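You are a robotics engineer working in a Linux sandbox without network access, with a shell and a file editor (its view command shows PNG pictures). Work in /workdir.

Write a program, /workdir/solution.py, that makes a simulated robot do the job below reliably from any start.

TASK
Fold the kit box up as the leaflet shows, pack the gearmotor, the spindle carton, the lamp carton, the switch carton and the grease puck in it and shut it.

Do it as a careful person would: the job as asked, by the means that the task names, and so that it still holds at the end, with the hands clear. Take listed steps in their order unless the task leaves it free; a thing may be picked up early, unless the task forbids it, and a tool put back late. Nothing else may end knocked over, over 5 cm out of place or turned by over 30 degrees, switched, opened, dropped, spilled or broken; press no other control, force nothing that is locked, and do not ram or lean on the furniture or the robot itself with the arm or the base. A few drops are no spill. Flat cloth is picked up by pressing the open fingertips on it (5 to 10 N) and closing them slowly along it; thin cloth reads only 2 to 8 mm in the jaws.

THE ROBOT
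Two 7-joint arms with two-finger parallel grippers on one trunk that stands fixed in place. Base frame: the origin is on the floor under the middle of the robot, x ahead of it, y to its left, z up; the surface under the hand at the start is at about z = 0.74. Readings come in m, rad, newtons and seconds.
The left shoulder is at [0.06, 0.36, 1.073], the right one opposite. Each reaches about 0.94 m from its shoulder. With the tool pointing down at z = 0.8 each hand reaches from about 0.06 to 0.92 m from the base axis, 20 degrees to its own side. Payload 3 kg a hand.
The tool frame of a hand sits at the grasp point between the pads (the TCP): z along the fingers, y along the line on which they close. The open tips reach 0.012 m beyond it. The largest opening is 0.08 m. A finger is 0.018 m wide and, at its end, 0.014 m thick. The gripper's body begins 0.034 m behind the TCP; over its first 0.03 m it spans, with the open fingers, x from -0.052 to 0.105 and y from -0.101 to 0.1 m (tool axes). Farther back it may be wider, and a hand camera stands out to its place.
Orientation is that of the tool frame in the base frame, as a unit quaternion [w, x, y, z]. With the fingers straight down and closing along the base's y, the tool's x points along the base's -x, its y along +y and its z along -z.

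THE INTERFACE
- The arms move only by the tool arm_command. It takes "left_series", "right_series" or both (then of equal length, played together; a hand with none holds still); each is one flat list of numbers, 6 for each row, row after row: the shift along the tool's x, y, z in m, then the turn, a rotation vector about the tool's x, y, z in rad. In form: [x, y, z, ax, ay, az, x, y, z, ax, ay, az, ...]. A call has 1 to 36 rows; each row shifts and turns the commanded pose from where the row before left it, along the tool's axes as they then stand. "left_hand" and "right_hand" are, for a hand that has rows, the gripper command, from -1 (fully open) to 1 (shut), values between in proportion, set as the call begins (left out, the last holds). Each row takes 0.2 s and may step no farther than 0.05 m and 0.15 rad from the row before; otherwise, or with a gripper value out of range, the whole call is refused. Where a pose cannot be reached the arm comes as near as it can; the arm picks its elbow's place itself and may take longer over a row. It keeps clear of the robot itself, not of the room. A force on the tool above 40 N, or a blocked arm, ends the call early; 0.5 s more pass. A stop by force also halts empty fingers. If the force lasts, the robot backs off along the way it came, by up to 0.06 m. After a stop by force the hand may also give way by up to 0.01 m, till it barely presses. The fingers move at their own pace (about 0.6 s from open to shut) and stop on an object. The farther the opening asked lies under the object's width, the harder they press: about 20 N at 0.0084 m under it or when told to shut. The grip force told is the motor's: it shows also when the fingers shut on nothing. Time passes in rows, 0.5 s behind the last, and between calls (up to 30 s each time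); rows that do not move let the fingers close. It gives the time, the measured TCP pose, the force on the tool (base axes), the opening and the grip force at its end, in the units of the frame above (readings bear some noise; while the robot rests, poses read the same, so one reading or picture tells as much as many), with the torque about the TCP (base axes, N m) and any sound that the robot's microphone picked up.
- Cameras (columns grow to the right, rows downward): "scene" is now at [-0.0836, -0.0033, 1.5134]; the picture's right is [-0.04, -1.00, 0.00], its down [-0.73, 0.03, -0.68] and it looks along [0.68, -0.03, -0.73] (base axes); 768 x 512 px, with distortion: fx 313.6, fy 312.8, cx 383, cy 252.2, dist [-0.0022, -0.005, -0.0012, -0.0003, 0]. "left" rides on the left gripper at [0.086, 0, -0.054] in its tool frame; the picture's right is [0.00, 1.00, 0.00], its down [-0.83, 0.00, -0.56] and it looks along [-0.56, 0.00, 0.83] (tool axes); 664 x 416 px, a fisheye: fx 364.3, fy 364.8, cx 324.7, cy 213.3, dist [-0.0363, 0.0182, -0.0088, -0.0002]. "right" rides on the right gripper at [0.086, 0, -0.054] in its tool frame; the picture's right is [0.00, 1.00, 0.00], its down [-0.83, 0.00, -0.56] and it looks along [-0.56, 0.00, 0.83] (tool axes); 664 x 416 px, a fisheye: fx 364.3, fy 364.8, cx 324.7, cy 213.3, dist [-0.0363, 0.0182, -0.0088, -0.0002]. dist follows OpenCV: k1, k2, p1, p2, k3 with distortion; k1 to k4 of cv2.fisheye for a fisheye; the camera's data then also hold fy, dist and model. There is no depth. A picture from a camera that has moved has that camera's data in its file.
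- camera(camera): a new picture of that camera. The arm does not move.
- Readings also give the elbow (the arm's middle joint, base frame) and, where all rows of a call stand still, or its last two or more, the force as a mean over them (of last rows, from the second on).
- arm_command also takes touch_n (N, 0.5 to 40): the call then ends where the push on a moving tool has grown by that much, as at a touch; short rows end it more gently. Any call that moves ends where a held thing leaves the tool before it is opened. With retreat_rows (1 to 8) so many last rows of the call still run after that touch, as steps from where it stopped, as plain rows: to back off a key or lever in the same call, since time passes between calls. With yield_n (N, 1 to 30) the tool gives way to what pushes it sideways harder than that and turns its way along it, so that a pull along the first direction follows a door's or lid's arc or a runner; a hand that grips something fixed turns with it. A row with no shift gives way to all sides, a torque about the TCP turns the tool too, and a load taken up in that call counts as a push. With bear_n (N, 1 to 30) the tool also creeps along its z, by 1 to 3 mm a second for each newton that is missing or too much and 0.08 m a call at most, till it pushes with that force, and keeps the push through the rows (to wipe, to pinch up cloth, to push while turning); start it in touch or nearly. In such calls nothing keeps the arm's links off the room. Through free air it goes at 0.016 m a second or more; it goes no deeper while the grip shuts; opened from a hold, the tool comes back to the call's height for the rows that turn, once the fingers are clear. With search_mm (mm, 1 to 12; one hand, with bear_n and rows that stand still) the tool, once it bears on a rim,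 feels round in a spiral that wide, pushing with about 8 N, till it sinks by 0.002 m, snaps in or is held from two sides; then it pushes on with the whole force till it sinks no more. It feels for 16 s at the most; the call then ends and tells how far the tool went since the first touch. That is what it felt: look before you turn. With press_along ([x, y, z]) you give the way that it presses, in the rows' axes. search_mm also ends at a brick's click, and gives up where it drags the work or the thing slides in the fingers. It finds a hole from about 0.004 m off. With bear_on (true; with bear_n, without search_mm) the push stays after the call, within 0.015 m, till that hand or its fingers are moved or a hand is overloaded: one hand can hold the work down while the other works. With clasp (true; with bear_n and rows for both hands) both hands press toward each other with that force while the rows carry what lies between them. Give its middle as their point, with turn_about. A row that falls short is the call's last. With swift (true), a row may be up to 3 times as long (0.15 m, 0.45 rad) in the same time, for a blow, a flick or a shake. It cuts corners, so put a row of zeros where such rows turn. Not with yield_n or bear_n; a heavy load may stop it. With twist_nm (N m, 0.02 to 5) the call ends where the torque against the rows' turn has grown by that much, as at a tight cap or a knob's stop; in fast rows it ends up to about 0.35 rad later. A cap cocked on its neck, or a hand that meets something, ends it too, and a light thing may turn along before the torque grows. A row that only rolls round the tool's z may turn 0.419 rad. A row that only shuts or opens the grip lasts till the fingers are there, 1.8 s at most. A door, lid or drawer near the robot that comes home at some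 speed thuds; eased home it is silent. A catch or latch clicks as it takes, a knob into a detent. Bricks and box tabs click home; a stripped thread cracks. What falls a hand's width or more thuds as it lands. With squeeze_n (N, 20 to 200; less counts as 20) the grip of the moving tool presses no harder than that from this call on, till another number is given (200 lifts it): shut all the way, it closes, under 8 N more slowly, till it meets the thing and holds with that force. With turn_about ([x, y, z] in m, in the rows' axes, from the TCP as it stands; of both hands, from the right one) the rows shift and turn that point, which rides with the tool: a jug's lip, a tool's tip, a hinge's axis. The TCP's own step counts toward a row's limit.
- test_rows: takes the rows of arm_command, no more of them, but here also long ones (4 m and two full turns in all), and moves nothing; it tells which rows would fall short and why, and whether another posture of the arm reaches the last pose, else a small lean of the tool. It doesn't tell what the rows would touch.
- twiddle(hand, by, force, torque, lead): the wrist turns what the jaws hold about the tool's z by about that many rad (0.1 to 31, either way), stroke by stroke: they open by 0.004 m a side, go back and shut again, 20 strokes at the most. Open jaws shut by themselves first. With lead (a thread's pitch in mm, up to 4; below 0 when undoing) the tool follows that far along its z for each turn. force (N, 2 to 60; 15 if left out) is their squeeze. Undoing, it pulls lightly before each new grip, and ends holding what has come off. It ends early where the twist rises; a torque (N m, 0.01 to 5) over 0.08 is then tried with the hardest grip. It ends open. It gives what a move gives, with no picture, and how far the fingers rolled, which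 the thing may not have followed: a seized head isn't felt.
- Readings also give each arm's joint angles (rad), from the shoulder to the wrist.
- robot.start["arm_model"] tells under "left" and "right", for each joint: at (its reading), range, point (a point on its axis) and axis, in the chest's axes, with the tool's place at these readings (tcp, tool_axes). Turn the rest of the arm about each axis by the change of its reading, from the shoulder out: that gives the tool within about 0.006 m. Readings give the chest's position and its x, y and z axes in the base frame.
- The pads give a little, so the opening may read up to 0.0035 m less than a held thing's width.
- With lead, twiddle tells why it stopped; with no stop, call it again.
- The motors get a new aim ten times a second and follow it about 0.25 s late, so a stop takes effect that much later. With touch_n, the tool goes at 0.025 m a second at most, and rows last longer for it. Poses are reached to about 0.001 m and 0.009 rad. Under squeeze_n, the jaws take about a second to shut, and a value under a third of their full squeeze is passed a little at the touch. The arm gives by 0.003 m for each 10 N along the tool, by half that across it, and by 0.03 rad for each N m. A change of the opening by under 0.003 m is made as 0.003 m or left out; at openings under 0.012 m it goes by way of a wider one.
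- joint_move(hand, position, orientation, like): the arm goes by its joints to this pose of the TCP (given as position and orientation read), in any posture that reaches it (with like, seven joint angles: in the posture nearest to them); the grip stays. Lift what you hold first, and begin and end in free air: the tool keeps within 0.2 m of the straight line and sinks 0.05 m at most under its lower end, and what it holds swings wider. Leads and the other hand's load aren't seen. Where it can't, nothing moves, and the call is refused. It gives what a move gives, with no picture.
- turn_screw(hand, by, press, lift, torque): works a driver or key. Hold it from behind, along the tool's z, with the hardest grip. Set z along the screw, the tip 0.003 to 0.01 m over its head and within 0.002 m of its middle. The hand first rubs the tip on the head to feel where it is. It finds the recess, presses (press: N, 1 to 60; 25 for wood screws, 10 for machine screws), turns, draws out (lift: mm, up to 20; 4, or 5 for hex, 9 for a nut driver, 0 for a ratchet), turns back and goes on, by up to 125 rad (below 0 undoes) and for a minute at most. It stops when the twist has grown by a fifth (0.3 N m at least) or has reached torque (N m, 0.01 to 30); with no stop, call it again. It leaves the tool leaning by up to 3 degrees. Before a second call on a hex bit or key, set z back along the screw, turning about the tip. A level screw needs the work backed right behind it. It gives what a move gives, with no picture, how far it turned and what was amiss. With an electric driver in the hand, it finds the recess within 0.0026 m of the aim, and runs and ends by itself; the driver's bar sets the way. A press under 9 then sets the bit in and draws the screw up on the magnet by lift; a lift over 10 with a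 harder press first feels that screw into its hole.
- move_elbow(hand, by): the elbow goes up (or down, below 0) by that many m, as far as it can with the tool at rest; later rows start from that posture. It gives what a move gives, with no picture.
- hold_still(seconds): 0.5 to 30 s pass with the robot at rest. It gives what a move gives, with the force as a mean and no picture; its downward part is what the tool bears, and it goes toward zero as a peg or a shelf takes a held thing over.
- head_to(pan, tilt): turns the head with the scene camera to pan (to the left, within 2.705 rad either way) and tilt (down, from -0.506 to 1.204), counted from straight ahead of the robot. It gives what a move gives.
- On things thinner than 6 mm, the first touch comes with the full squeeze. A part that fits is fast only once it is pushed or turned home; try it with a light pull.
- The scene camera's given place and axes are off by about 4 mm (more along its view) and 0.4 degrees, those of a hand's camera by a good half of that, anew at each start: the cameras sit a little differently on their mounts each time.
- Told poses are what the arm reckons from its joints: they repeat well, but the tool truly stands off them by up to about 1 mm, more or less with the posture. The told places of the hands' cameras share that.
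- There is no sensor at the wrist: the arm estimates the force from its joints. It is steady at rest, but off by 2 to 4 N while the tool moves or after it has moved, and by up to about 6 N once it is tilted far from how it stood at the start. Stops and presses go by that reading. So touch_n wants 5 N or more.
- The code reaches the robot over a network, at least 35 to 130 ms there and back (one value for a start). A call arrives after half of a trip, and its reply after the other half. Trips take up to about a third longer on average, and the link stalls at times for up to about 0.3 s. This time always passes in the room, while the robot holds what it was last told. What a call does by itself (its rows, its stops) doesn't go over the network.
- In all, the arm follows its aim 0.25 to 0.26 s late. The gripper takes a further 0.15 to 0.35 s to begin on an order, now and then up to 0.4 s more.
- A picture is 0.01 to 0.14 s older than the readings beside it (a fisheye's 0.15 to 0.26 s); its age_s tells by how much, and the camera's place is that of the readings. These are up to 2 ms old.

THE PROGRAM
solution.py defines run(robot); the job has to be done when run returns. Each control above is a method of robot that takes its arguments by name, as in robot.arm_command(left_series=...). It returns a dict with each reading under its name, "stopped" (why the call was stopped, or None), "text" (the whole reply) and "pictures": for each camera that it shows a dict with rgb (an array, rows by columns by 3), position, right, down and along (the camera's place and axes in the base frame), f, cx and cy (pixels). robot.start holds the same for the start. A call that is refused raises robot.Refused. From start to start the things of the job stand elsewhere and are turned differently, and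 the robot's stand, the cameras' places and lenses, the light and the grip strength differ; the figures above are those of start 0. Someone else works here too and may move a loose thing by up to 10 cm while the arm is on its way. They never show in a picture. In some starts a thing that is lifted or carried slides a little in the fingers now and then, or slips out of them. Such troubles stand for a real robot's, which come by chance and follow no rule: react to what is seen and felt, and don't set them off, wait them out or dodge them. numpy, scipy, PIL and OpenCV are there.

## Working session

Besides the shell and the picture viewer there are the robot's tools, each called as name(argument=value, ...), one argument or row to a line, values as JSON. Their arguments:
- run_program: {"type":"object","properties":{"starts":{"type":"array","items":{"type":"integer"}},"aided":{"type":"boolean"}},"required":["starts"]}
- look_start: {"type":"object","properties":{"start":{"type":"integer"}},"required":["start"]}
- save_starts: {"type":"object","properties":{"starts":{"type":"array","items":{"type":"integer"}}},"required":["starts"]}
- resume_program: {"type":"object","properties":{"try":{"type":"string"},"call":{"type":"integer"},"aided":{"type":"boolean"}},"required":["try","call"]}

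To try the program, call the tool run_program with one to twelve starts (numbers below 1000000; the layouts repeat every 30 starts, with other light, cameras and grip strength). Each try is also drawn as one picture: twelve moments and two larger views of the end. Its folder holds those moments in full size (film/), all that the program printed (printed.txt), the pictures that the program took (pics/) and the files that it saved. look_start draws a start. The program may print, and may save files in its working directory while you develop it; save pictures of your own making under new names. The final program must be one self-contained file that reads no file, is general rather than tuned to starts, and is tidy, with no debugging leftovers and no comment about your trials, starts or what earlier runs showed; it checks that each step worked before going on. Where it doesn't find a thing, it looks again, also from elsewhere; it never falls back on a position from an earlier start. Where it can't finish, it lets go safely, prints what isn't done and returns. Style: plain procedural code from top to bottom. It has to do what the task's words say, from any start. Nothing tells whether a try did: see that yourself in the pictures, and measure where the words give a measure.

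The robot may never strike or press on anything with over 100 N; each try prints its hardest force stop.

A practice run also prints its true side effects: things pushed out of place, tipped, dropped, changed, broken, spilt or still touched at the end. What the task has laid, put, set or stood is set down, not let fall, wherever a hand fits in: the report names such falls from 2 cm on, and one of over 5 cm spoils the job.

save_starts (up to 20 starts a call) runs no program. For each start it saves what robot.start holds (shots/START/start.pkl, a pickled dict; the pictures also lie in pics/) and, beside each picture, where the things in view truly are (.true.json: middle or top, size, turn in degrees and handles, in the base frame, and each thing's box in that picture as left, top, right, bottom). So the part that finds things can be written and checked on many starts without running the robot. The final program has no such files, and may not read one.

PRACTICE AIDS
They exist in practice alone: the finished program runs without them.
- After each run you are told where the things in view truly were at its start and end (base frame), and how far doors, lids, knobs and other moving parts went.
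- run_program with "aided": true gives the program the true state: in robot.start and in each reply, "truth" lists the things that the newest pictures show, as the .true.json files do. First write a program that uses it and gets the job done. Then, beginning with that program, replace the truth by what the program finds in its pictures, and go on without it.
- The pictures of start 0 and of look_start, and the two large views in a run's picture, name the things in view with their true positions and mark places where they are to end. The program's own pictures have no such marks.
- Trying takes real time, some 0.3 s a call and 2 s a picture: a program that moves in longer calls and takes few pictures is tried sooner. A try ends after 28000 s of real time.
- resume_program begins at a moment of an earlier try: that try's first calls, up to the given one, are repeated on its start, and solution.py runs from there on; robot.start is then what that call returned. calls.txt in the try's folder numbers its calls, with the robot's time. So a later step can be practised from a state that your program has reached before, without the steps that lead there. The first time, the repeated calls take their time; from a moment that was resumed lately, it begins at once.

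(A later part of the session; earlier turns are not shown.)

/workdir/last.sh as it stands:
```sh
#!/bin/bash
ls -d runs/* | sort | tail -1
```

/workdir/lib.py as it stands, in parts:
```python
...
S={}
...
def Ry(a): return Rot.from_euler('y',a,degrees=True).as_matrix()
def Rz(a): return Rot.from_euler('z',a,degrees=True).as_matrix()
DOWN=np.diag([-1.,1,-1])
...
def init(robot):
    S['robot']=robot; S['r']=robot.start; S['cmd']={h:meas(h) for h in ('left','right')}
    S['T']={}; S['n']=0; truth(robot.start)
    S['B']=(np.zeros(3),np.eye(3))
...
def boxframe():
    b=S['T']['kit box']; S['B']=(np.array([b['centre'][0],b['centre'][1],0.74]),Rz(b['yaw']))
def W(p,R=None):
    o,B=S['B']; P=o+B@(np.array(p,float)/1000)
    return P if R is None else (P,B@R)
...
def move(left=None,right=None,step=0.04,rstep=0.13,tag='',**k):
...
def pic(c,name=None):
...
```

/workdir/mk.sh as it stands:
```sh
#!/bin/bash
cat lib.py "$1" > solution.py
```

run_program(
  starts=[4],
  aided=true,
)

```text
start 4: the program ran to its end; ended at 23 s after 23 calls; force stops 0; side effects: none; picture: runs/017_start4/film.png
truly, at the start (base frame, m): kit box middle [0.568, -0.111, 0.741], turned 3.0 degrees; gearmotor middle [0.458, 0.394, 0.756], turned -148.0 degrees; kit box inside top [0.568, -0.11, 0.743], turned 3.0 degrees; spindle carton middle [0.526, -0.386, 0.757], turned -97.0 degrees; lamp carton middle [0.575, -0.473, 0.756], turned -122.0 degrees; switch carton middle [0.801, -0.406, 0.751], turned 125.0 degrees; grease puck middle [0.662, 0.34, 0.755], turned 50.0 degrees; kit box left front ear middle [0.453, -0.244, 0.741], turned to -0.0 degrees (shut 90.0, open 0.0); kit box inner wall middle [0.576, -0.291, 0.741], turned to 0.0 degrees (shut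 90.0, open 0.0); kit box wall top middle [0.575, -0.264, 0.741], turned to 0.0 degrees (shut 90.0, open 0.0); kit box front wall middle [0.574, -0.237, 0.741], turned to -0.0 degrees (shut 90.0, open 0.0); kit box left back ear middle [0.441, 0.008, 0.741], turned to 0.0 degrees (shut 90.0, open 0.0); kit box left lid wing middle [0.445, 0.133, 0.741], turned to 0.0 degrees (shut 90.0, open 0.0); kit box left side middle [0.447, -0.117, 0.741], turned to 0.0 degrees (shut 90.0, open 0.0); kit box back wall middle [0.562, 0.014, 0.741], turned to -0.0 degrees (shut 90.0, open 0.0); kit box lid middle [0.556, 0.135, 0.741], turned to 0.0 degrees (shut 90.0, open 0.0)
truly, at the end (base frame, m): kit box middle [0.566, -0.11, 0.741], turned 2.0 degrees; gearmotor middle [0.458, 0.394, 0.756], turned -148.0 degrees; kit box inside top [0.566, -0.109, 0.743], turned 2.0 degrees; spindle carton middle [0.526, -0.386, 0.757], turned -97.0 degrees; lamp carton middle [0.575, -0.473, 0.756], turned -122.0 degrees; switch carton middle [0.801, -0.406, 0.751], turned 125.0 degrees; kit box left side middle [0.446, -0.116, 0.742], turned to 1.0 degrees (shut 90.0, open 0.0); kit box left lid wing middle [0.445, 0.134, 0.742], turned to 0.0 degrees (shut 90.0, open 0.0); kit box lid middle [0.556, 0.136, 0.742], turned to -0.0 degrees (shut 90.0, open 0.0); kit box left back ear middle [0.441, 0.01, 0.742], turned to 0.2 degrees (shut 90.0, open 0.0); kit box left front ear middle [0.451, -0.243, 0.742], turned to 0.0 degrees (shut 90.0, open 0.0); kit box back wall middle [0.561, 0.015, 0.742], turned to 0.0 degrees (shut 90.0, open 0.0); kit box lid flap middle [0.551, 0.251, 0.741], turned to -0.0 degrees (shut 90.0, open 0.0); kit box front wall middle [0.572, -0.236, 0.742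], turned to 0.3 degrees (shut 90.0, open 0.0); kit box wall top middle [0.573, -0.264, 0.742], turned to -0.0 degrees (shut 90.0, open 0.0); kit box right lid wing middle [0.667, 0.144, 0.742], turned to -0.0 degrees (shut 90.0, open 0.0)
truly, parts that move: kit box left front ear turns from 90 (shut) to 0 (open) degrees: -0 at the start, -0 to -0 on the way, 0 at the end; kit box inner wall turns from 90 (shut) to 0 (open) degrees: 0 at the start, 0 to 0 on the way, 0 at the end; kit box wall top turns from 90 (shut) to 0 (open) degrees: 0 at the start, 0 to 0 on the way, -0 at the end; kit box front wall turns from 90 (shut) to 0 (open) degrees: -0 at the start, -0 to 0.5 on the way, 0.3 at the end; kit box left back ear turns from 90 (shut) to 0 (open) degrees: 0 at the start, 0 to 0.2 on the way, 0.2 at the end; kit box left lid wing turns from 90 (shut) to 0 (open) degrees: 0 at the start, 0 to 0 on the way, 0 at the end; kit box left side turns from 90 (shut) to 0 (open) degrees: 0 at the start, 0 to 1 on the way, 1 at the end; kit box back wall turns from 90 (shut) to 0 (open) degrees: -0 at the start, -0 to 0.1 on the way, 0 at the end
```

```bash
cd /workdir; d=$(./last.sh); cat $d/log.txt | cut -c1-200 | tail -n +3
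```

```text
[3] press t=7.0 r: p=[-105.4    0.3   14.1] err=[0.4 0.3 9.3] a=1.8 F=[-6.6 -2.1 24.9] w=79.2/0.2 
[4] close73 t=8.1 r: p=[-105.1    0.4   14.2] err=[0.7 0.4 9.4] a=1.6 F=[-6.7 -4.1 23.8] w=74.2/4.3 
[5] pic left a73: FW=0 box [ 2.  -0.1  1. ] yaw 3.0 tilt 0
[6] th8 w77.3 phi4.2 t=9.6 r: p=[-103.3    0.7   17. ] err=[1.1 0.7 8.5] a=1.8 F=[-5.9 -2.8 20.4] w=72.6/0.0 
[7] pic left b8: LS=1, FW=0 box [ 2.  -0.1  1. ] yaw 3.0 tilt 0
[8] th14 w76.8 phi7.4 t=11.0 r: p=[-102.1    0.3   19. ] err=[1.1 0.3 7.7] a=1.8 F=[-6.1 -0.5 18.5] w=72.3/0.1 
[9] pic left b14: LS=1, FW=0 box [ 2.  -0.1  1. ] yaw 3.0 tilt 0
[10] th20 w76.1 phi10.6 t=12.3 r: p=[-100.7    0.5   21.4] err=[1.  0.5 7.5] a=1.6 F=[-5.2 -2.8 18.7] w=72.3/0.0 
[11] pic left b20: LS=1, FW=0 box [ 2.  -0.1  1. ] yaw 3.0 tilt 0
[12] th26 w75.2 phi13.7 t=13.8 r: p=[-98.4   0.6  23.6] err=[1.6 0.6 7.2] a=1.5 F=[-2.8  0.4 17.3] w=68.3/0.0 
[13] pic left b26: LS=1, FW=0 box [ 1.  -0.1  1. ] yaw 3.0 tilt 0
[14] th34 w73.5 phi18.0 t=15.4 r: p=[-96.2   0.3  26.7] err=[1.1 0.3 7.1] a=1.4 F=[-5.1  2.  17.6] w=68.0/0.0 
[15] pic left b34: LS=1, FW=0 box [ 1.  -0.1  1. ] yaw 3.0 tilt 0
[16] th45 w70.6 phi23.8 t=17.7 r: p=[-92.5   0.6  30.3] err=[0.4 0.6 7. ] a=1.3 F=[-5.1 -1.7 18.2] w=65.0/0.2 
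[17] pic left b45: LS=1 box [ 1.  -0.1  1. ] yaw 3.0 tilt 0
[18] th60 w65.3 phi31.8 t=19.6 r: p=[-85.9   0.2  33.7] err=[0.1 0.2 6.7] a=0.9 F=[-7.8 -0.9 18.3] w=59.1/0.1 
[19] pic left b60: LS=1 box [0. 0. 1.] yaw 3.0 tilt 0
[20] th75 w58.8 phi39.9 t=21.6 r: p=[-78.2   0.3  35.9] err=[0.  0.3 6.8] a=0.6 F=[-6.6  0.  19.5] w=53.1/0.0 
[21] pic left b75: LS=1 box [1.1 0.9 1. ] yaw 3.0 tilt 0
[22] off t=23.1 r: p=[-119.9   -0.6   53.5] err=[-0.2 -0.6  0.8] a=0.1 F=[ 0.3  0.7 -0.2] w=79.9/0.0 
[23] pic left c: LS=1 box [-1.9  1.1  1. ] yaw 2.0 tilt 0
```

```bash
cd /workdir
cat > e2.py <<'E'
def run(robot):
    init(robot); boxframe()
    RL=Ry(22)@Rz(-180)@DOWN
    RR=Rz(90)@DOWN
    move(left=W([40,0,100],Rz(-90)@DOWN),left_hand=-1,right_hand=1,right=W([-175,0,100],RR))
    move(left=W([30,0,25],RL),right=W([-165,0,22],RR))
    z=12.8
    move(left=W([30,0,5],RL),right=W([-162,0,z],RR),step=0.003,tag='hold')
    x=-158+10
    move(right=W([x,0,z],RR),left=S['cmd']['left'],step=0.003,tag='push')
    for th in (5,10,15,20,30,40,50):
        t=np.radians(th)
        move(right=W([x+48*(1-np.cos(t)),0,z+48*np.sin(t)],RR),left=S['cmd']['left'],step=0.003,tag=f'th{th}')
        pic('right',f'b{th}')
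    move(right=W([-165,0,z+25],RR),step=0.005)
    pic('right','c')
    robot.hold_still(seconds=10)
    pic('right','c2')
    pic('scene','s')
E
./mk.sh e2.py
```

```text
(no output)
```

run_program(
  starts=[4],
  aided=true,
)

```text
start 4: the program ran to its end; ended at 35 s after 23 calls; force stops 0; side effects: kit box is still touched; picture: runs/018_start4/film.png
truly, at the start (base frame, m): kit box middle [0.568, -0.111, 0.741], turned 3.0 degrees; gearmotor middle [0.458, 0.394, 0.756], turned -148.0 degrees; kit box inside top [0.568, -0.11, 0.743], turned 3.0 degrees; spindle carton middle [0.526, -0.386, 0.757], turned -97.0 degrees; lamp carton middle [0.575, -0.473, 0.756], turned -122.0 degrees; switch carton middle [0.801, -0.406, 0.751], turned 125.0 degrees; grease puck middle [0.662, 0.34, 0.755], turned 50.0 degrees; kit box left front ear middle [0.453, -0.244, 0.741], turned to -0.0 degrees (shut 90.0, open 0.0); kit box inner wall middle [0.576, -0.291, 0.741], turned to 0.0 degrees (shut 90.0, open 0.0); kit box wall top middle [0.575, -0.264, 0.741], turned to 0.0 degrees (shut 90.0, open 0.0); kit box front wall middle [0.574, -0.237, 0.741], turned to -0.0 degrees (shut 90.0, open 0.0); kit box left back ear middle [0.441, 0.008, 0.741], turned to 0.0 degrees (shut 90.0, open 0.0); kit box left lid wing middle [0.445, 0.133, 0.741], turned to 0.0 degrees (shut 90.0, open 0.0); kit box left side middle [0.447, -0.117, 0.741], turned to 0.0 degrees (shut 90.0, open 0.0); kit box back wall middle [0.562, 0.014, 0.741], turned to -0.0 degrees (shut 90.0, open 0.0); kit box lid middle [0.556, 0.135, 0.741], turned to 0.0 degrees (shut 90.0, open 0.0)
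truly, at the end (base frame, m): kit box middle [0.573, -0.112, 0.741], turned 3.0 degrees; gearmotor middle [0.458, 0.394, 0.756], turned -148.0 degrees; kit box inside top [0.573, -0.111, 0.743], turned 3.0 degrees; spindle carton middle [0.526, -0.386, 0.757], turned -97.0 degrees; lamp carton middle [0.575, -0.473, 0.756], turned -122.0 degrees; switch carton middle [0.801, -0.406, 0.751], turned 125.0 degrees; grease puck middle [0.662, 0.34, 0.755], turned 50.0 degrees; kit box left side middle [0.454, -0.118, 0.751], turned to 22.4 degrees (shut 90.0, open 0.0); kit box right side middle [0.693, -0.106, 0.742], turned to 0.1 degrees (shut 90.0, open 0.0); kit box back wall middle [0.567, 0.013, 0.741], turned to 0.1 degrees (shut 90.0, open 0.0); kit box front wall middle [0.579, -0.238, 0.741], turned to 0.0 degrees (shut 90.0, open 0.0); kit box left back ear middle [0.448, 0.007, 0.751], turned to 0.3 degrees (shut 90.0, open 0.0); kit box left front ear middle [0.46, -0.245, 0.751], turned to 0.0 degrees (shut 90.0, open 0.0); kit box right back ear middle [0.687, 0.019, 0.742], turned to 0.2 degrees (shut 90.0, open 0.0); kit box right front ear middle [0.699, -0.234, 0.742], turned to 0.0 degrees (shut 90.0, open 0.0); kit box wall top middle [0.58, -0.265, 0.742], turned to -0.0 degrees (shut 90.0, open 0.0)
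truly, parts that move: kit box left front ear turns from 90 (shut) to 0 (open) degrees: -0 at the start, -0 to -0 on the way, 0 at the end; kit box inner wall turns from 90 (shut) to 0 (open) degrees: 0 at the start, 0 to 0 on the way, 0 at the end; kit box wall top turns from 90 (shut) to 0 (open) degrees: 0 at the start, 0 to 0 on the way, -0 at the end; kit box front wall turns from 90 (shut) to 0 (open) degrees: -0 at the start, -0 to -0 on the way, 0 at the end; kit box left back ear turns from 90 (shut) to 0 (open) degrees: 0 at the start, 0 to 0.3 on the way, 0.3 at the end; kit box left lid wing turns from 90 (shut) to 0 (open) degrees: 0 at the start, 0 to 0 on the way, 0 at the end; kit box left side turns from 90 (shut) to 0 (open) degrees: 0 at the start, 0 to 51.5 on the way, 22.4 at the end; kit box back wall turns from 90 (shut) to 0 (open) degrees: -0 at the start, -0 to 0.1 on the way, 0.1 at the end
```

```bash
cd /workdir; d=$(./last.sh); cat $d/log.txt | sed 's/w=[0-9./]*//g' | cut -c1-220 | tail -n +3
```

```text
[3] hold t=8.7 l: p=[30.8 -0.8 17.4] err=[ 0.8 -0.8 12.4] a=0.2 F=[-8.4  9.3 26.5]  r: p=[-162.2    0.3   13.5] err=[-0.2  0.3  0.7] a=0.4 F=[ 0.5 -0.   1.8]  
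[4] push t=10.3 l: p=[34.4 -1.8 17.3] err=[ 4.4 -1.8 12.3] a=0.7 F=[ 1.5  1.9 21.6]  r: p=[-152.7   -0.1   13.5] err=[-4.7 -0.1  0.7] a=0.7 F=[-12.8  -0.4   5.9]  
[5] th5 t=11.4 l: p=[34.5 -1.8 17.3] err=[ 4.5 -1.8 12.3] a=0.7 F=[ 1.4  2.  21.8]  r: p=[-152.6   -0.2   15.4] err=[-4.8 -0.2 -1.6] a=0.7 F=[-9.1 -0.9  0.3]  
[6] pic right b5: LS=3 box [ 3.9 -1.2  1. ] yaw 3.0 tilt 0
[7] th10 t=12.8 l: p=[34.6 -1.8 17.3] err=[ 4.6 -1.8 12.3] a=0.7 F=[ 2.   2.  21.3]  r: p=[-151.5   -0.3   19.3] err=[-4.3 -0.3 -1.8] a=0.7 F=[-8.9 -0.6  0. ]  
[8] pic right b10: LS=7 box [ 3.9 -1.2  1. ] yaw 3.0 tilt 0
[9] th15 t=14.2 l: p=[34.9 -1.8 17.3] err=[ 4.9 -1.8 12.3] a=0.7 F=[ 2.4  1.7 21.6]  r: p=[-150.8   -0.2   22.7] err=[-4.5 -0.2 -2.5] a=0.7 F=[-9.3  1.1 -2.2]  
[10] pic right b15: LS=12 box [ 3.9 -1.2  1. ] yaw 3.0 tilt 0
[11] th20 t=15.8 l: p=[34.8 -1.8 17.4] err=[ 4.8 -1.8 12.4] a=0.8 F=[ 2.7  1.4 21.1]  r: p=[-149.9   -0.4   26.6] err=[-4.8 -0.4 -2.6] a=0.7 F=[-10.    1.3  -2.4]  
[12] pic right b20: LS=16 box [ 3.9 -1.2  1. ] yaw 3.0 tilt 0
[13] th30 t=17.4 l: p=[35.  -1.8 17.4] err=[ 5.  -1.8 12.4] a=0.8 F=[ 3.4  1.  20.7]  r: p=[-145.8   -0.5   35.4] err=[-4.3 -0.5 -1.4] a=0.7 F=[-12.    0.4  -0.9]  
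[14] pic right b30: LS=28 box [ 4.9 -1.3  1. ] yaw 3.0 tilt 0
[15] th40 t=19.0 l: p=[35.1 -1.8 17.4] err=[ 5.1 -1.8 12.4] a=0.8 F=[ 3.5  1.  20.5]  r: p=[-141.2   -0.4   42.7] err=[-4.4 -0.4 -1. ] a=0.7 F=[-10.   -2.1   3.4]  
[16] pic right b40: LS=38 box [ 4.9 -1.3  1. ] yaw 3.0 tilt 0
[17] th50 t=20.5 l: p=[35.1 -1.8 17.4] err=[ 5.1 -1.8 12.4] a=0.8 F=[ 3.6  0.7 20.5]  r: p=[-133.4   -0.4   50.3] err=[-2.6 -0.4  0.7] a=0.5 F=[-9.3 -0.   4.1]  
[18] pic right b50: LS=52 box [ 4.9 -1.3  1. ] yaw 3.0 tilt 0
[19]  t=23.1 r: p=[-165.1    0.2   37.6] err=[-0.1  0.2 -0.2] a=0.4 F=[0.8 1.5 0.7]  
[20] pic right c: LS=22 box [ 4.9 -1.3  1. ] yaw 3.0 tilt 0
[21] pic right c2: LS=22 box [ 4.9 -1.3  1. ] yaw 3.0 tilt 0
[22] pic scene s: LS=22 box [ 4.9 -1.3  1. ] yaw 3.0 tilt 0
```

```bash
cd /workdir
cat > e2.py <<'E'
def setbox(x,y,yaw): S['B']=(np.array([x,y,0.74]),Rz(yaw))
def run(robot):
    init(robot); setbox(0.573,-0.112,3)
    RL=Ry(22)@Rz(-180)@DOWN
    RR=Ry(-10)@DOWN
    move(left=W([30,0,40],RL),right=W([-170,0,90],Rz(90)@DOWN))
    move(left=W([50,45,30],RL),right=W([-170,-40,90],RR))
    move(left=W([50,45,9],RL),right=W([-170,-40,25],RR),step=0.01,tag='hold')
    def T(th,r=42):
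        t=np.radians(th)
        c=np.array([-96.5-r*np.cos(t)-1.5*np.sin(t),-40,1.5+r*np.sin(t)-1.5*np.cos(t)])
        return W(c+Ry(-10)@np.array([-8.5,0,10]),RR)
    z0=24
    move(right=[W([-153,-40,18],RR),W([-146,-40,28],RR),W([-135,-40,38],RR),W([-120,-40,42],RR),T(80)],step=0.005,tag='up')
    pic('right','a')
    for th in (90,105,120,135):
        move(right=[T(a) for a in range(80,th+1,5)],step=0.01,tag=f'th{th}'); pic('right',f'b{th}')
        move(right=[T(a) for a in range(th,79,-5)]+[W([-135,-40,42],RR)],step=0.01,tag='back'); pic('right',f'c{th}')
E
./mk.sh e2.py
```

```text
(no output)
```

resume_program(
  try="018_start4",
  call=23,
  aided=true,
)

```text
start 4: the program ran to its end; ended at 70 s after 21 calls; force stops 1, the hardest at 46 N; side effects: kit box is still touched; picture: runs/019_start4/film.png
truly, at the start (base frame, m): kit box middle [0.568, -0.111, 0.741], turned 3.0 degrees; gearmotor middle [0.458, 0.394, 0.756], turned -148.0 degrees; kit box inside top [0.568, -0.11, 0.743], turned 3.0 degrees; spindle carton middle [0.526, -0.386, 0.757], turned -97.0 degrees; lamp carton middle [0.575, -0.473, 0.756], turned -122.0 degrees; switch carton middle [0.801, -0.406, 0.751], turned 125.0 degrees; grease puck middle [0.662, 0.34, 0.755], turned 50.0 degrees; kit box left front ear middle [0.453, -0.244, 0.741], turned to -0.0 degrees (shut 90.0, open 0.0); kit box inner wall middle [0.576, -0.291, 0.741], turned to 0.0 degrees (shut 90.0, open 0.0); kit box wall top middle [0.575, -0.264, 0.741], turned to 0.0 degrees (shut 90.0, open 0.0); kit box front wall middle [0.574, -0.237, 0.741], turned to -0.0 degrees (shut 90.0, open 0.0); kit box left back ear middle [0.441, 0.008, 0.741], turned to 0.0 degrees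 (shut 90.0, open 0.0); kit box left lid wing middle [0.445, 0.133, 0.741], turned to 0.0 degrees (shut 90.0, open 0.0); kit box left side middle [0.447, -0.117, 0.741], turned to 0.0 degrees (shut 90.0, open 0.0); kit box back wall middle [0.562, 0.014, 0.741], turned to -0.0 degrees (shut 90.0, open 0.0); kit box lid middle [0.556, 0.135, 0.741], turned to 0.0 degrees (shut 90.0, open 0.0)
truly, at the end (base frame, m): kit box middle [0.594, -0.108, 0.741], turned 6.0 degrees; gearmotor middle [0.458, 0.394, 0.756], turned -148.0 degrees; kit box inside top [0.594, -0.106, 0.743], turned 6.0 degrees; spindle carton middle [0.526, -0.386, 0.757], turned -97.0 degrees; lamp carton middle [0.575, -0.473, 0.756], turned -122.0 degrees; switch carton middle [0.801, -0.406, 0.751], turned 125.0 degrees; grease puck middle [0.662, 0.34, 0.755], turned 50.0 degrees; kit box left side middle [0.477, -0.12, 0.752], turned to 26.0 degrees (shut 90.0, open 0.0); kit box back wall middle [0.581, 0.017, 0.742], turned to 0.1 degrees (shut 90.0, open 0.0); kit box right side middle [0.714, -0.096, 0.742], turned to 1.3 degrees (shut 90.0, open 0.0); kit box left front ear middle [0.49, -0.247, 0.752], turned to -0.0 degrees (shut 90.0, open 0.0); kit box right back ear middle [0.701, 0.029, 0.742], turned to 0.3 degrees (shut 90.0, open 0.0); kit box left back ear middle [0.464, 0.004, 0.752], turned to 0.2 degrees (shut 90.0, open 0.0); kit box front wall middle [0.607, -0.233, 0.742], turned to 0.1 degrees (shut 90.0, open 0.0); kit box right front ear middle [0.727, -0.222, 0.742], turned to 0.0 degrees (shut 90.0, open 0.0); kit box wall top middle [0.61, -0.26, 0.742], turned to 0.0 degrees (shut 90.0, open 0.0)
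truly, parts that move: kit box left front ear turns from 90 (shut) to 0 (open) degrees: -0 at the start, -0 to -0 on the way, -0 at the end; kit box inner wall turns from 90 (shut) to 0 (open) degrees: 0 at the start, 0 to 0 on the way, 0 at the end; kit box wall top turns from 90 (shut) to 0 (open) degrees: 0 at the start, 0 to 0 on the way, 0 at the end; kit box front wall turns from 90 (shut) to 0 (open) degrees: -0 at the start, -0 to 0.1 on the way, 0.1 at the end; kit box left back ear turns from 90 (shut) to 0 (open) degrees: 0 at the start, 0 to 0.3 on the way, 0.2 at the end; kit box left lid wing turns from 90 (shut) to 0 (open) degrees: 0 at the start, 0 to 0 on the way, 0 at the end; kit box left side turns from 90 (shut) to 0 (open) degrees: 0 at the start, 0 to 55.2 on the way, 26 at the end; kit box back wall turns from 90 (shut) to 0 (open) degrees: -0 at the start, -0 to 0.5 on the way, 0.1 at the end
```

```bash
cd /workdir; d=$(./last.sh); echo $d; cat $d/log.txt | sed 's/w=[0-9./]*//g' | cut -c1-220 | tail -n +3
```

```text
runs/019_start4
[3] hold t=40.5 l: p=[47.8 44.9 17.6] err=[-2.2 -0.1  8.6] a=0.6 F=[-1.6  1.4  4.9]  r: p=[-169.1  -40.7   65.8] err=[ 0.9 -0.7 40.8] a=0.5 F=[ 2.3 -1.   2.6]  STOP stopped in row 4 (left hand): the force on the tool pas
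[4] up t=46.1 r: p=[-117.   -40.7   51.2] err=[-1.6 -0.7  0.2] a=0.4 F=[-2.  -0.9 -2.2]  
[5] pic right a: LS=48, BW=0, RS=2 box [19.1  2.   5. ] yaw 6.0 tilt 2
[6] th90 t=47.7 r: p=[-109.9  -40.2   52. ] err=[-1.7 -0.2  0.1] a=0.4 F=[-2.2 -0.3  0.4]  
[7] pic right b90: LS=55, RS=2 box [22.2  2.8  4. ] yaw 6.0 tilt 1
[8] back t=49.9 r: p=[-135.3  -39.7   43.2] err=[-0.3  0.3  1.2] a=0.2 F=[0.9 0.7 0.7]  
[9] pic right c90: LS=26, RS=1 box [22.2  2.8  1. ] yaw 6.0 tilt 0
[10] th105 t=52.4 r: p=[-97.3 -39.6  51.8] err=[-0.1  0.4  1. ] a=0.3 F=[2.2 0.6 1.5]  
[11] pic right b105: LS=26, RS=1 box [21.2  2.9  1. ] yaw 6.0 tilt 0
[12] back t=55.2 r: p=[-135.4  -38.9   43. ] err=[-0.4  1.1  1. ] a=0.2 F=[ 2.2  0.5 -0.1]  
[13] pic right c105: LS=26, RS=1 box [21.2  2.9  1. ] yaw 6.0 tilt 0
[14] th120 t=58.4 r: p=[-87.1 -39.7  47.4] err=[-0.2  0.3  0.4] a=0.4 F=[-0.8  0.8  0. ]  
[15] pic right b120: LS=26, RS=1 box [21.2  2.9  1. ] yaw 6.0 tilt 0
[16] back t=61.8 r: p=[-134.9  -39.6   43.2] err=[0.1 0.4 1.2] a=0.2 F=[4.  0.4 1.1]  
[17] pic right c120: LS=26, RS=1 box [21.2  2.9  1. ] yaw 6.0 tilt 0
[18] th135 t=65.6 r: p=[-78.3 -39.4  41.6] err=[-0.3  0.6  1. ] a=0.3 F=[-0.3  0.2  2.2]  
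[19] pic right b135: LS=26, RS=1 box [21.2  2.9  1. ] yaw 6.0 tilt 0
[20] back t=69.6 r: p=[-135.7  -39.2   42.6] err=[-0.7  0.8  0.6] a=0.2 F=[0.4 0.1 1.5]  
[21] pic right c135: LS=26, RS=1 box [21.2  2.9  1. ] yaw 6.0 tilt 0
```

```bash
cd /workdir && ls && cat lib.py && cat e2.py
```

```text
cam.py
e1.py
e2.py
geo.py
last.sh
lib.py
mk.sh
mont.py
pics
runs
shots
solution.py
start0
t1.py
tab.py
v
import numpy as np, pickle, json
from scipy.spatial.transform import Rotation as Rot
from PIL import Image
np.set_printoptions(precision=4,suppress=True,linewidth=200)
S={}
LOG=open('log.txt','w')
def log(*a):
    print(*a,file=LOG,flush=True)
def Rx(a): return Rot.from_euler('x',a,degrees=True).as_matrix()
def Ry(a): return Rot.from_euler('y',a,degrees=True).as_matrix()
def Rz(a): return Rot.from_euler('z',a,degrees=True).as_matrix()
DOWN=np.diag([-1.,1,-1])
def meas(h):
    r=S['r']; q=r[h+'_orientation']
    return np.array(r[h+'_position'],float), Rot.from_quat([q[1],q[2],q[3],q[0]]).as_matrix()
def init(robot):
    S['robot']=robot; S['r']=robot.start; S['cmd']={h:meas(h) for h in ('left','right')}
    S['T']={}; S['n']=0; truth(robot.start)
    S['B']=(np.zeros(3),np.eye(3))
def truth(r):
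    for t in r.get('truth') or []: S['T'][t['name']]=t
def boxframe():
    b=S['T']['kit box']; S['B']=(np.array([b['centre'][0],b['centre'][1],0.74]),Rz(b['yaw']))
def W(p,R=None):
    o,B=S['B']; P=o+B@(np.array(p,float)/1000)
    return P if R is None else (P,B@R)
def toB(P):
    o,B=S['B']; return B.T@(np.array(P)-o)*1000
def interp(a,ways,step,rstep):
    out=[]
    for b in ways:
        rv=Rot.from_matrix(a[1].T@b[1]).as_rotvec()
        n=int(max(1,np.ceil(np.linalg.norm(b[0]-a[0])/step-1e-6),np.ceil(np.linalg.norm(rv)/rstep-1e-6)))
        for i in range(1,n+1): out.append((a[0]+(b[0]-a[0])*i/n,a[1]@Rot.from_rotvec(rv*i/n).as_matrix()))
        a=b
    return out
def rows(a,path):
    out=[]
    for b in path:
        out+=list(a[1].T@(b[0]-a[0]))+list(Rot.from_matrix(a[1].T@b[1]).as_rotvec()); a=b
    return [float(x) for x in out]
def report(tag,hs):
    r=S['r']; s=f"[{S['n']}] {tag} t={r['time']:.1f}"
    for h in hs:
        p,R=meas(h); c=S['cmd'][h]
        s+=f" {h[0]}: p={np.round(toB(p),1)} err={np.round(S['B'][1].T@(p-c[0])*1e3,1)} a={np.degrees(Rot.from_matrix(R@c[1].T).magnitude()):.1f} F={np.round(S['B'][1].T@np.array(r[h+'_ft_force']),1)} w={r[h+'_width']*1e3:.1f}/{r[h+'_gripper_force']:.1f}"
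    if r['stopped']: s+=' STOP '+str(r['stopped'])[:90]
    extra=[l for l in r['text'].split('\n') if not l.startswith(('time','left_','right_','chest','head','left joints','right joints','truth','pictures','stop'))]
    log(s,' '.join(extra)[:300])
def move(left=None,right=None,step=0.04,rstep=0.13,tag='',**k):
    P={h:interp(S['cmd'][h],w if isinstance(w,list) else [w],step,rstep) for h,w in (('left',left),('right',right)) if w is not None}
    n=max(len(p) for p in P.values())
    for h in P: P[h]+= [P[h][-1]]*(n-len(P[h]))
    for i in range(0,n,36):
        a={h+'_series':rows(S['cmd'][h],P[h][i:i+36]) for h in P}
        S['r']=S['robot'].arm_command(**a,**k); S['n']+=1; truth(S['r'])
        for h in P: S['cmd'][h]=P[h][i:i+36][-1]
        report(tag,P)
        if S['r']['stopped'] or 'bear_n' in k or 'yield_n' in k:
            for h in (('left','right') if S['r']['stopped'] else P): S['cmd'][h]=meas(h)
        if S['r']['stopped']: break
        for h in P:
            if np.linalg.norm(meas(h)[0]-S['cmd'][h][0])>0.016: log('SHORT',h); S['cmd'][h]=meas(h)
    return S['r']
def pic(c,name=None):
    r=S['robot'].camera(camera=c); S['n']+=1; S['r']=r; truth(r); p=r['pictures'][c]
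    if name:
        Image.fromarray(p['rgb']).save(name+'.png')
        json.dump({k:(v.tolist() if hasattr(v,'tolist') else v) for k,v in p.items() if k!='rgb'},open(name+'.json','w'))
    tr=r.get('truth') or []
    log(f"[{S['n']}] pic {c} {name}:",', '.join(f"{short(t['name'])}={t['now']:.0f}" for t in tr if 'now' in t and abs(t['now'])>0.4),*[f"box {np.round(toB(t['centre']),1)} yaw {t['yaw']} tilt {t['tilt']}" for t in tr if t['name']=='kit box'])
    return p

def short(n): return ''.join(w[0] for w in n.split()[2:]).upper()
def still(h,n=3,tag='still',**k):
    return move(**{h:[S['cmd'][h]]*n},tag=tag,**k)
def lookat(cam,target):
    cam=W(cam); al=W(target)-cam; al/=np.linalg.norm(al)
    right=-np.cross(al,(0,0,1)); right/=np.linalg.norm(right); down=np.cross(al,right)
    C=np.array([[0,1,0],[-0.8258,0,-0.564],[-0.564,0,0.8258]]).T
    R=np.array([right,down,al]).T@C.T
    u,_,v=np.linalg.svd(R);R=u@v
    return cam-R@np.array([0.086,0,-0.054]),R
def setbox(x,y,yaw): S['B']=(np.array([x,y,0.74]),Rz(yaw))
def run(robot):
    init(robot); setbox(0.573,-0.112,3)
    RL=Ry(22)@Rz(-180)@DOWN
    RR=Ry(-10)@DOWN
    move(left=W([30,0,40],RL),right=W([-170,0,90],Rz(90)@DOWN))
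    move(left=W([50,45,30],RL),right=W([-170,-40,90],RR))
    move(left=W([50,45,9],RL),right=W([-170,-40,25],RR),step=0.01,tag='hold')
    def T(th,r=42):
        t=np.radians(th)
        c=np.array([-96.5-r*np.cos(t)-1.5*np.sin(t),-40,1.5+r*np.sin(t)-1.5*np.cos(t)])
        return W(c+Ry(-10)@np.array([-8.5,0,10]),RR)
    z0=24
    move(right=[W([-153,-40,18],RR),W([-146,-40,28],RR),W([-135,-40,38],RR),W([-120,-40,42],RR),T(80)],step=0.005,tag='up')
    pic('right','a')
    for th in (90,105,120,135):
        move(right=[T(a) for a in range(80,th+1,5)],step=0.01,tag=f'th{th}'); pic('right',f'b{th}')
        move(right=[T(a) for a in range(th,79,-5)]+[W([-135,-40,42],RR)],step=0.01,tag='back'); pic('right',f'c{th}')
```

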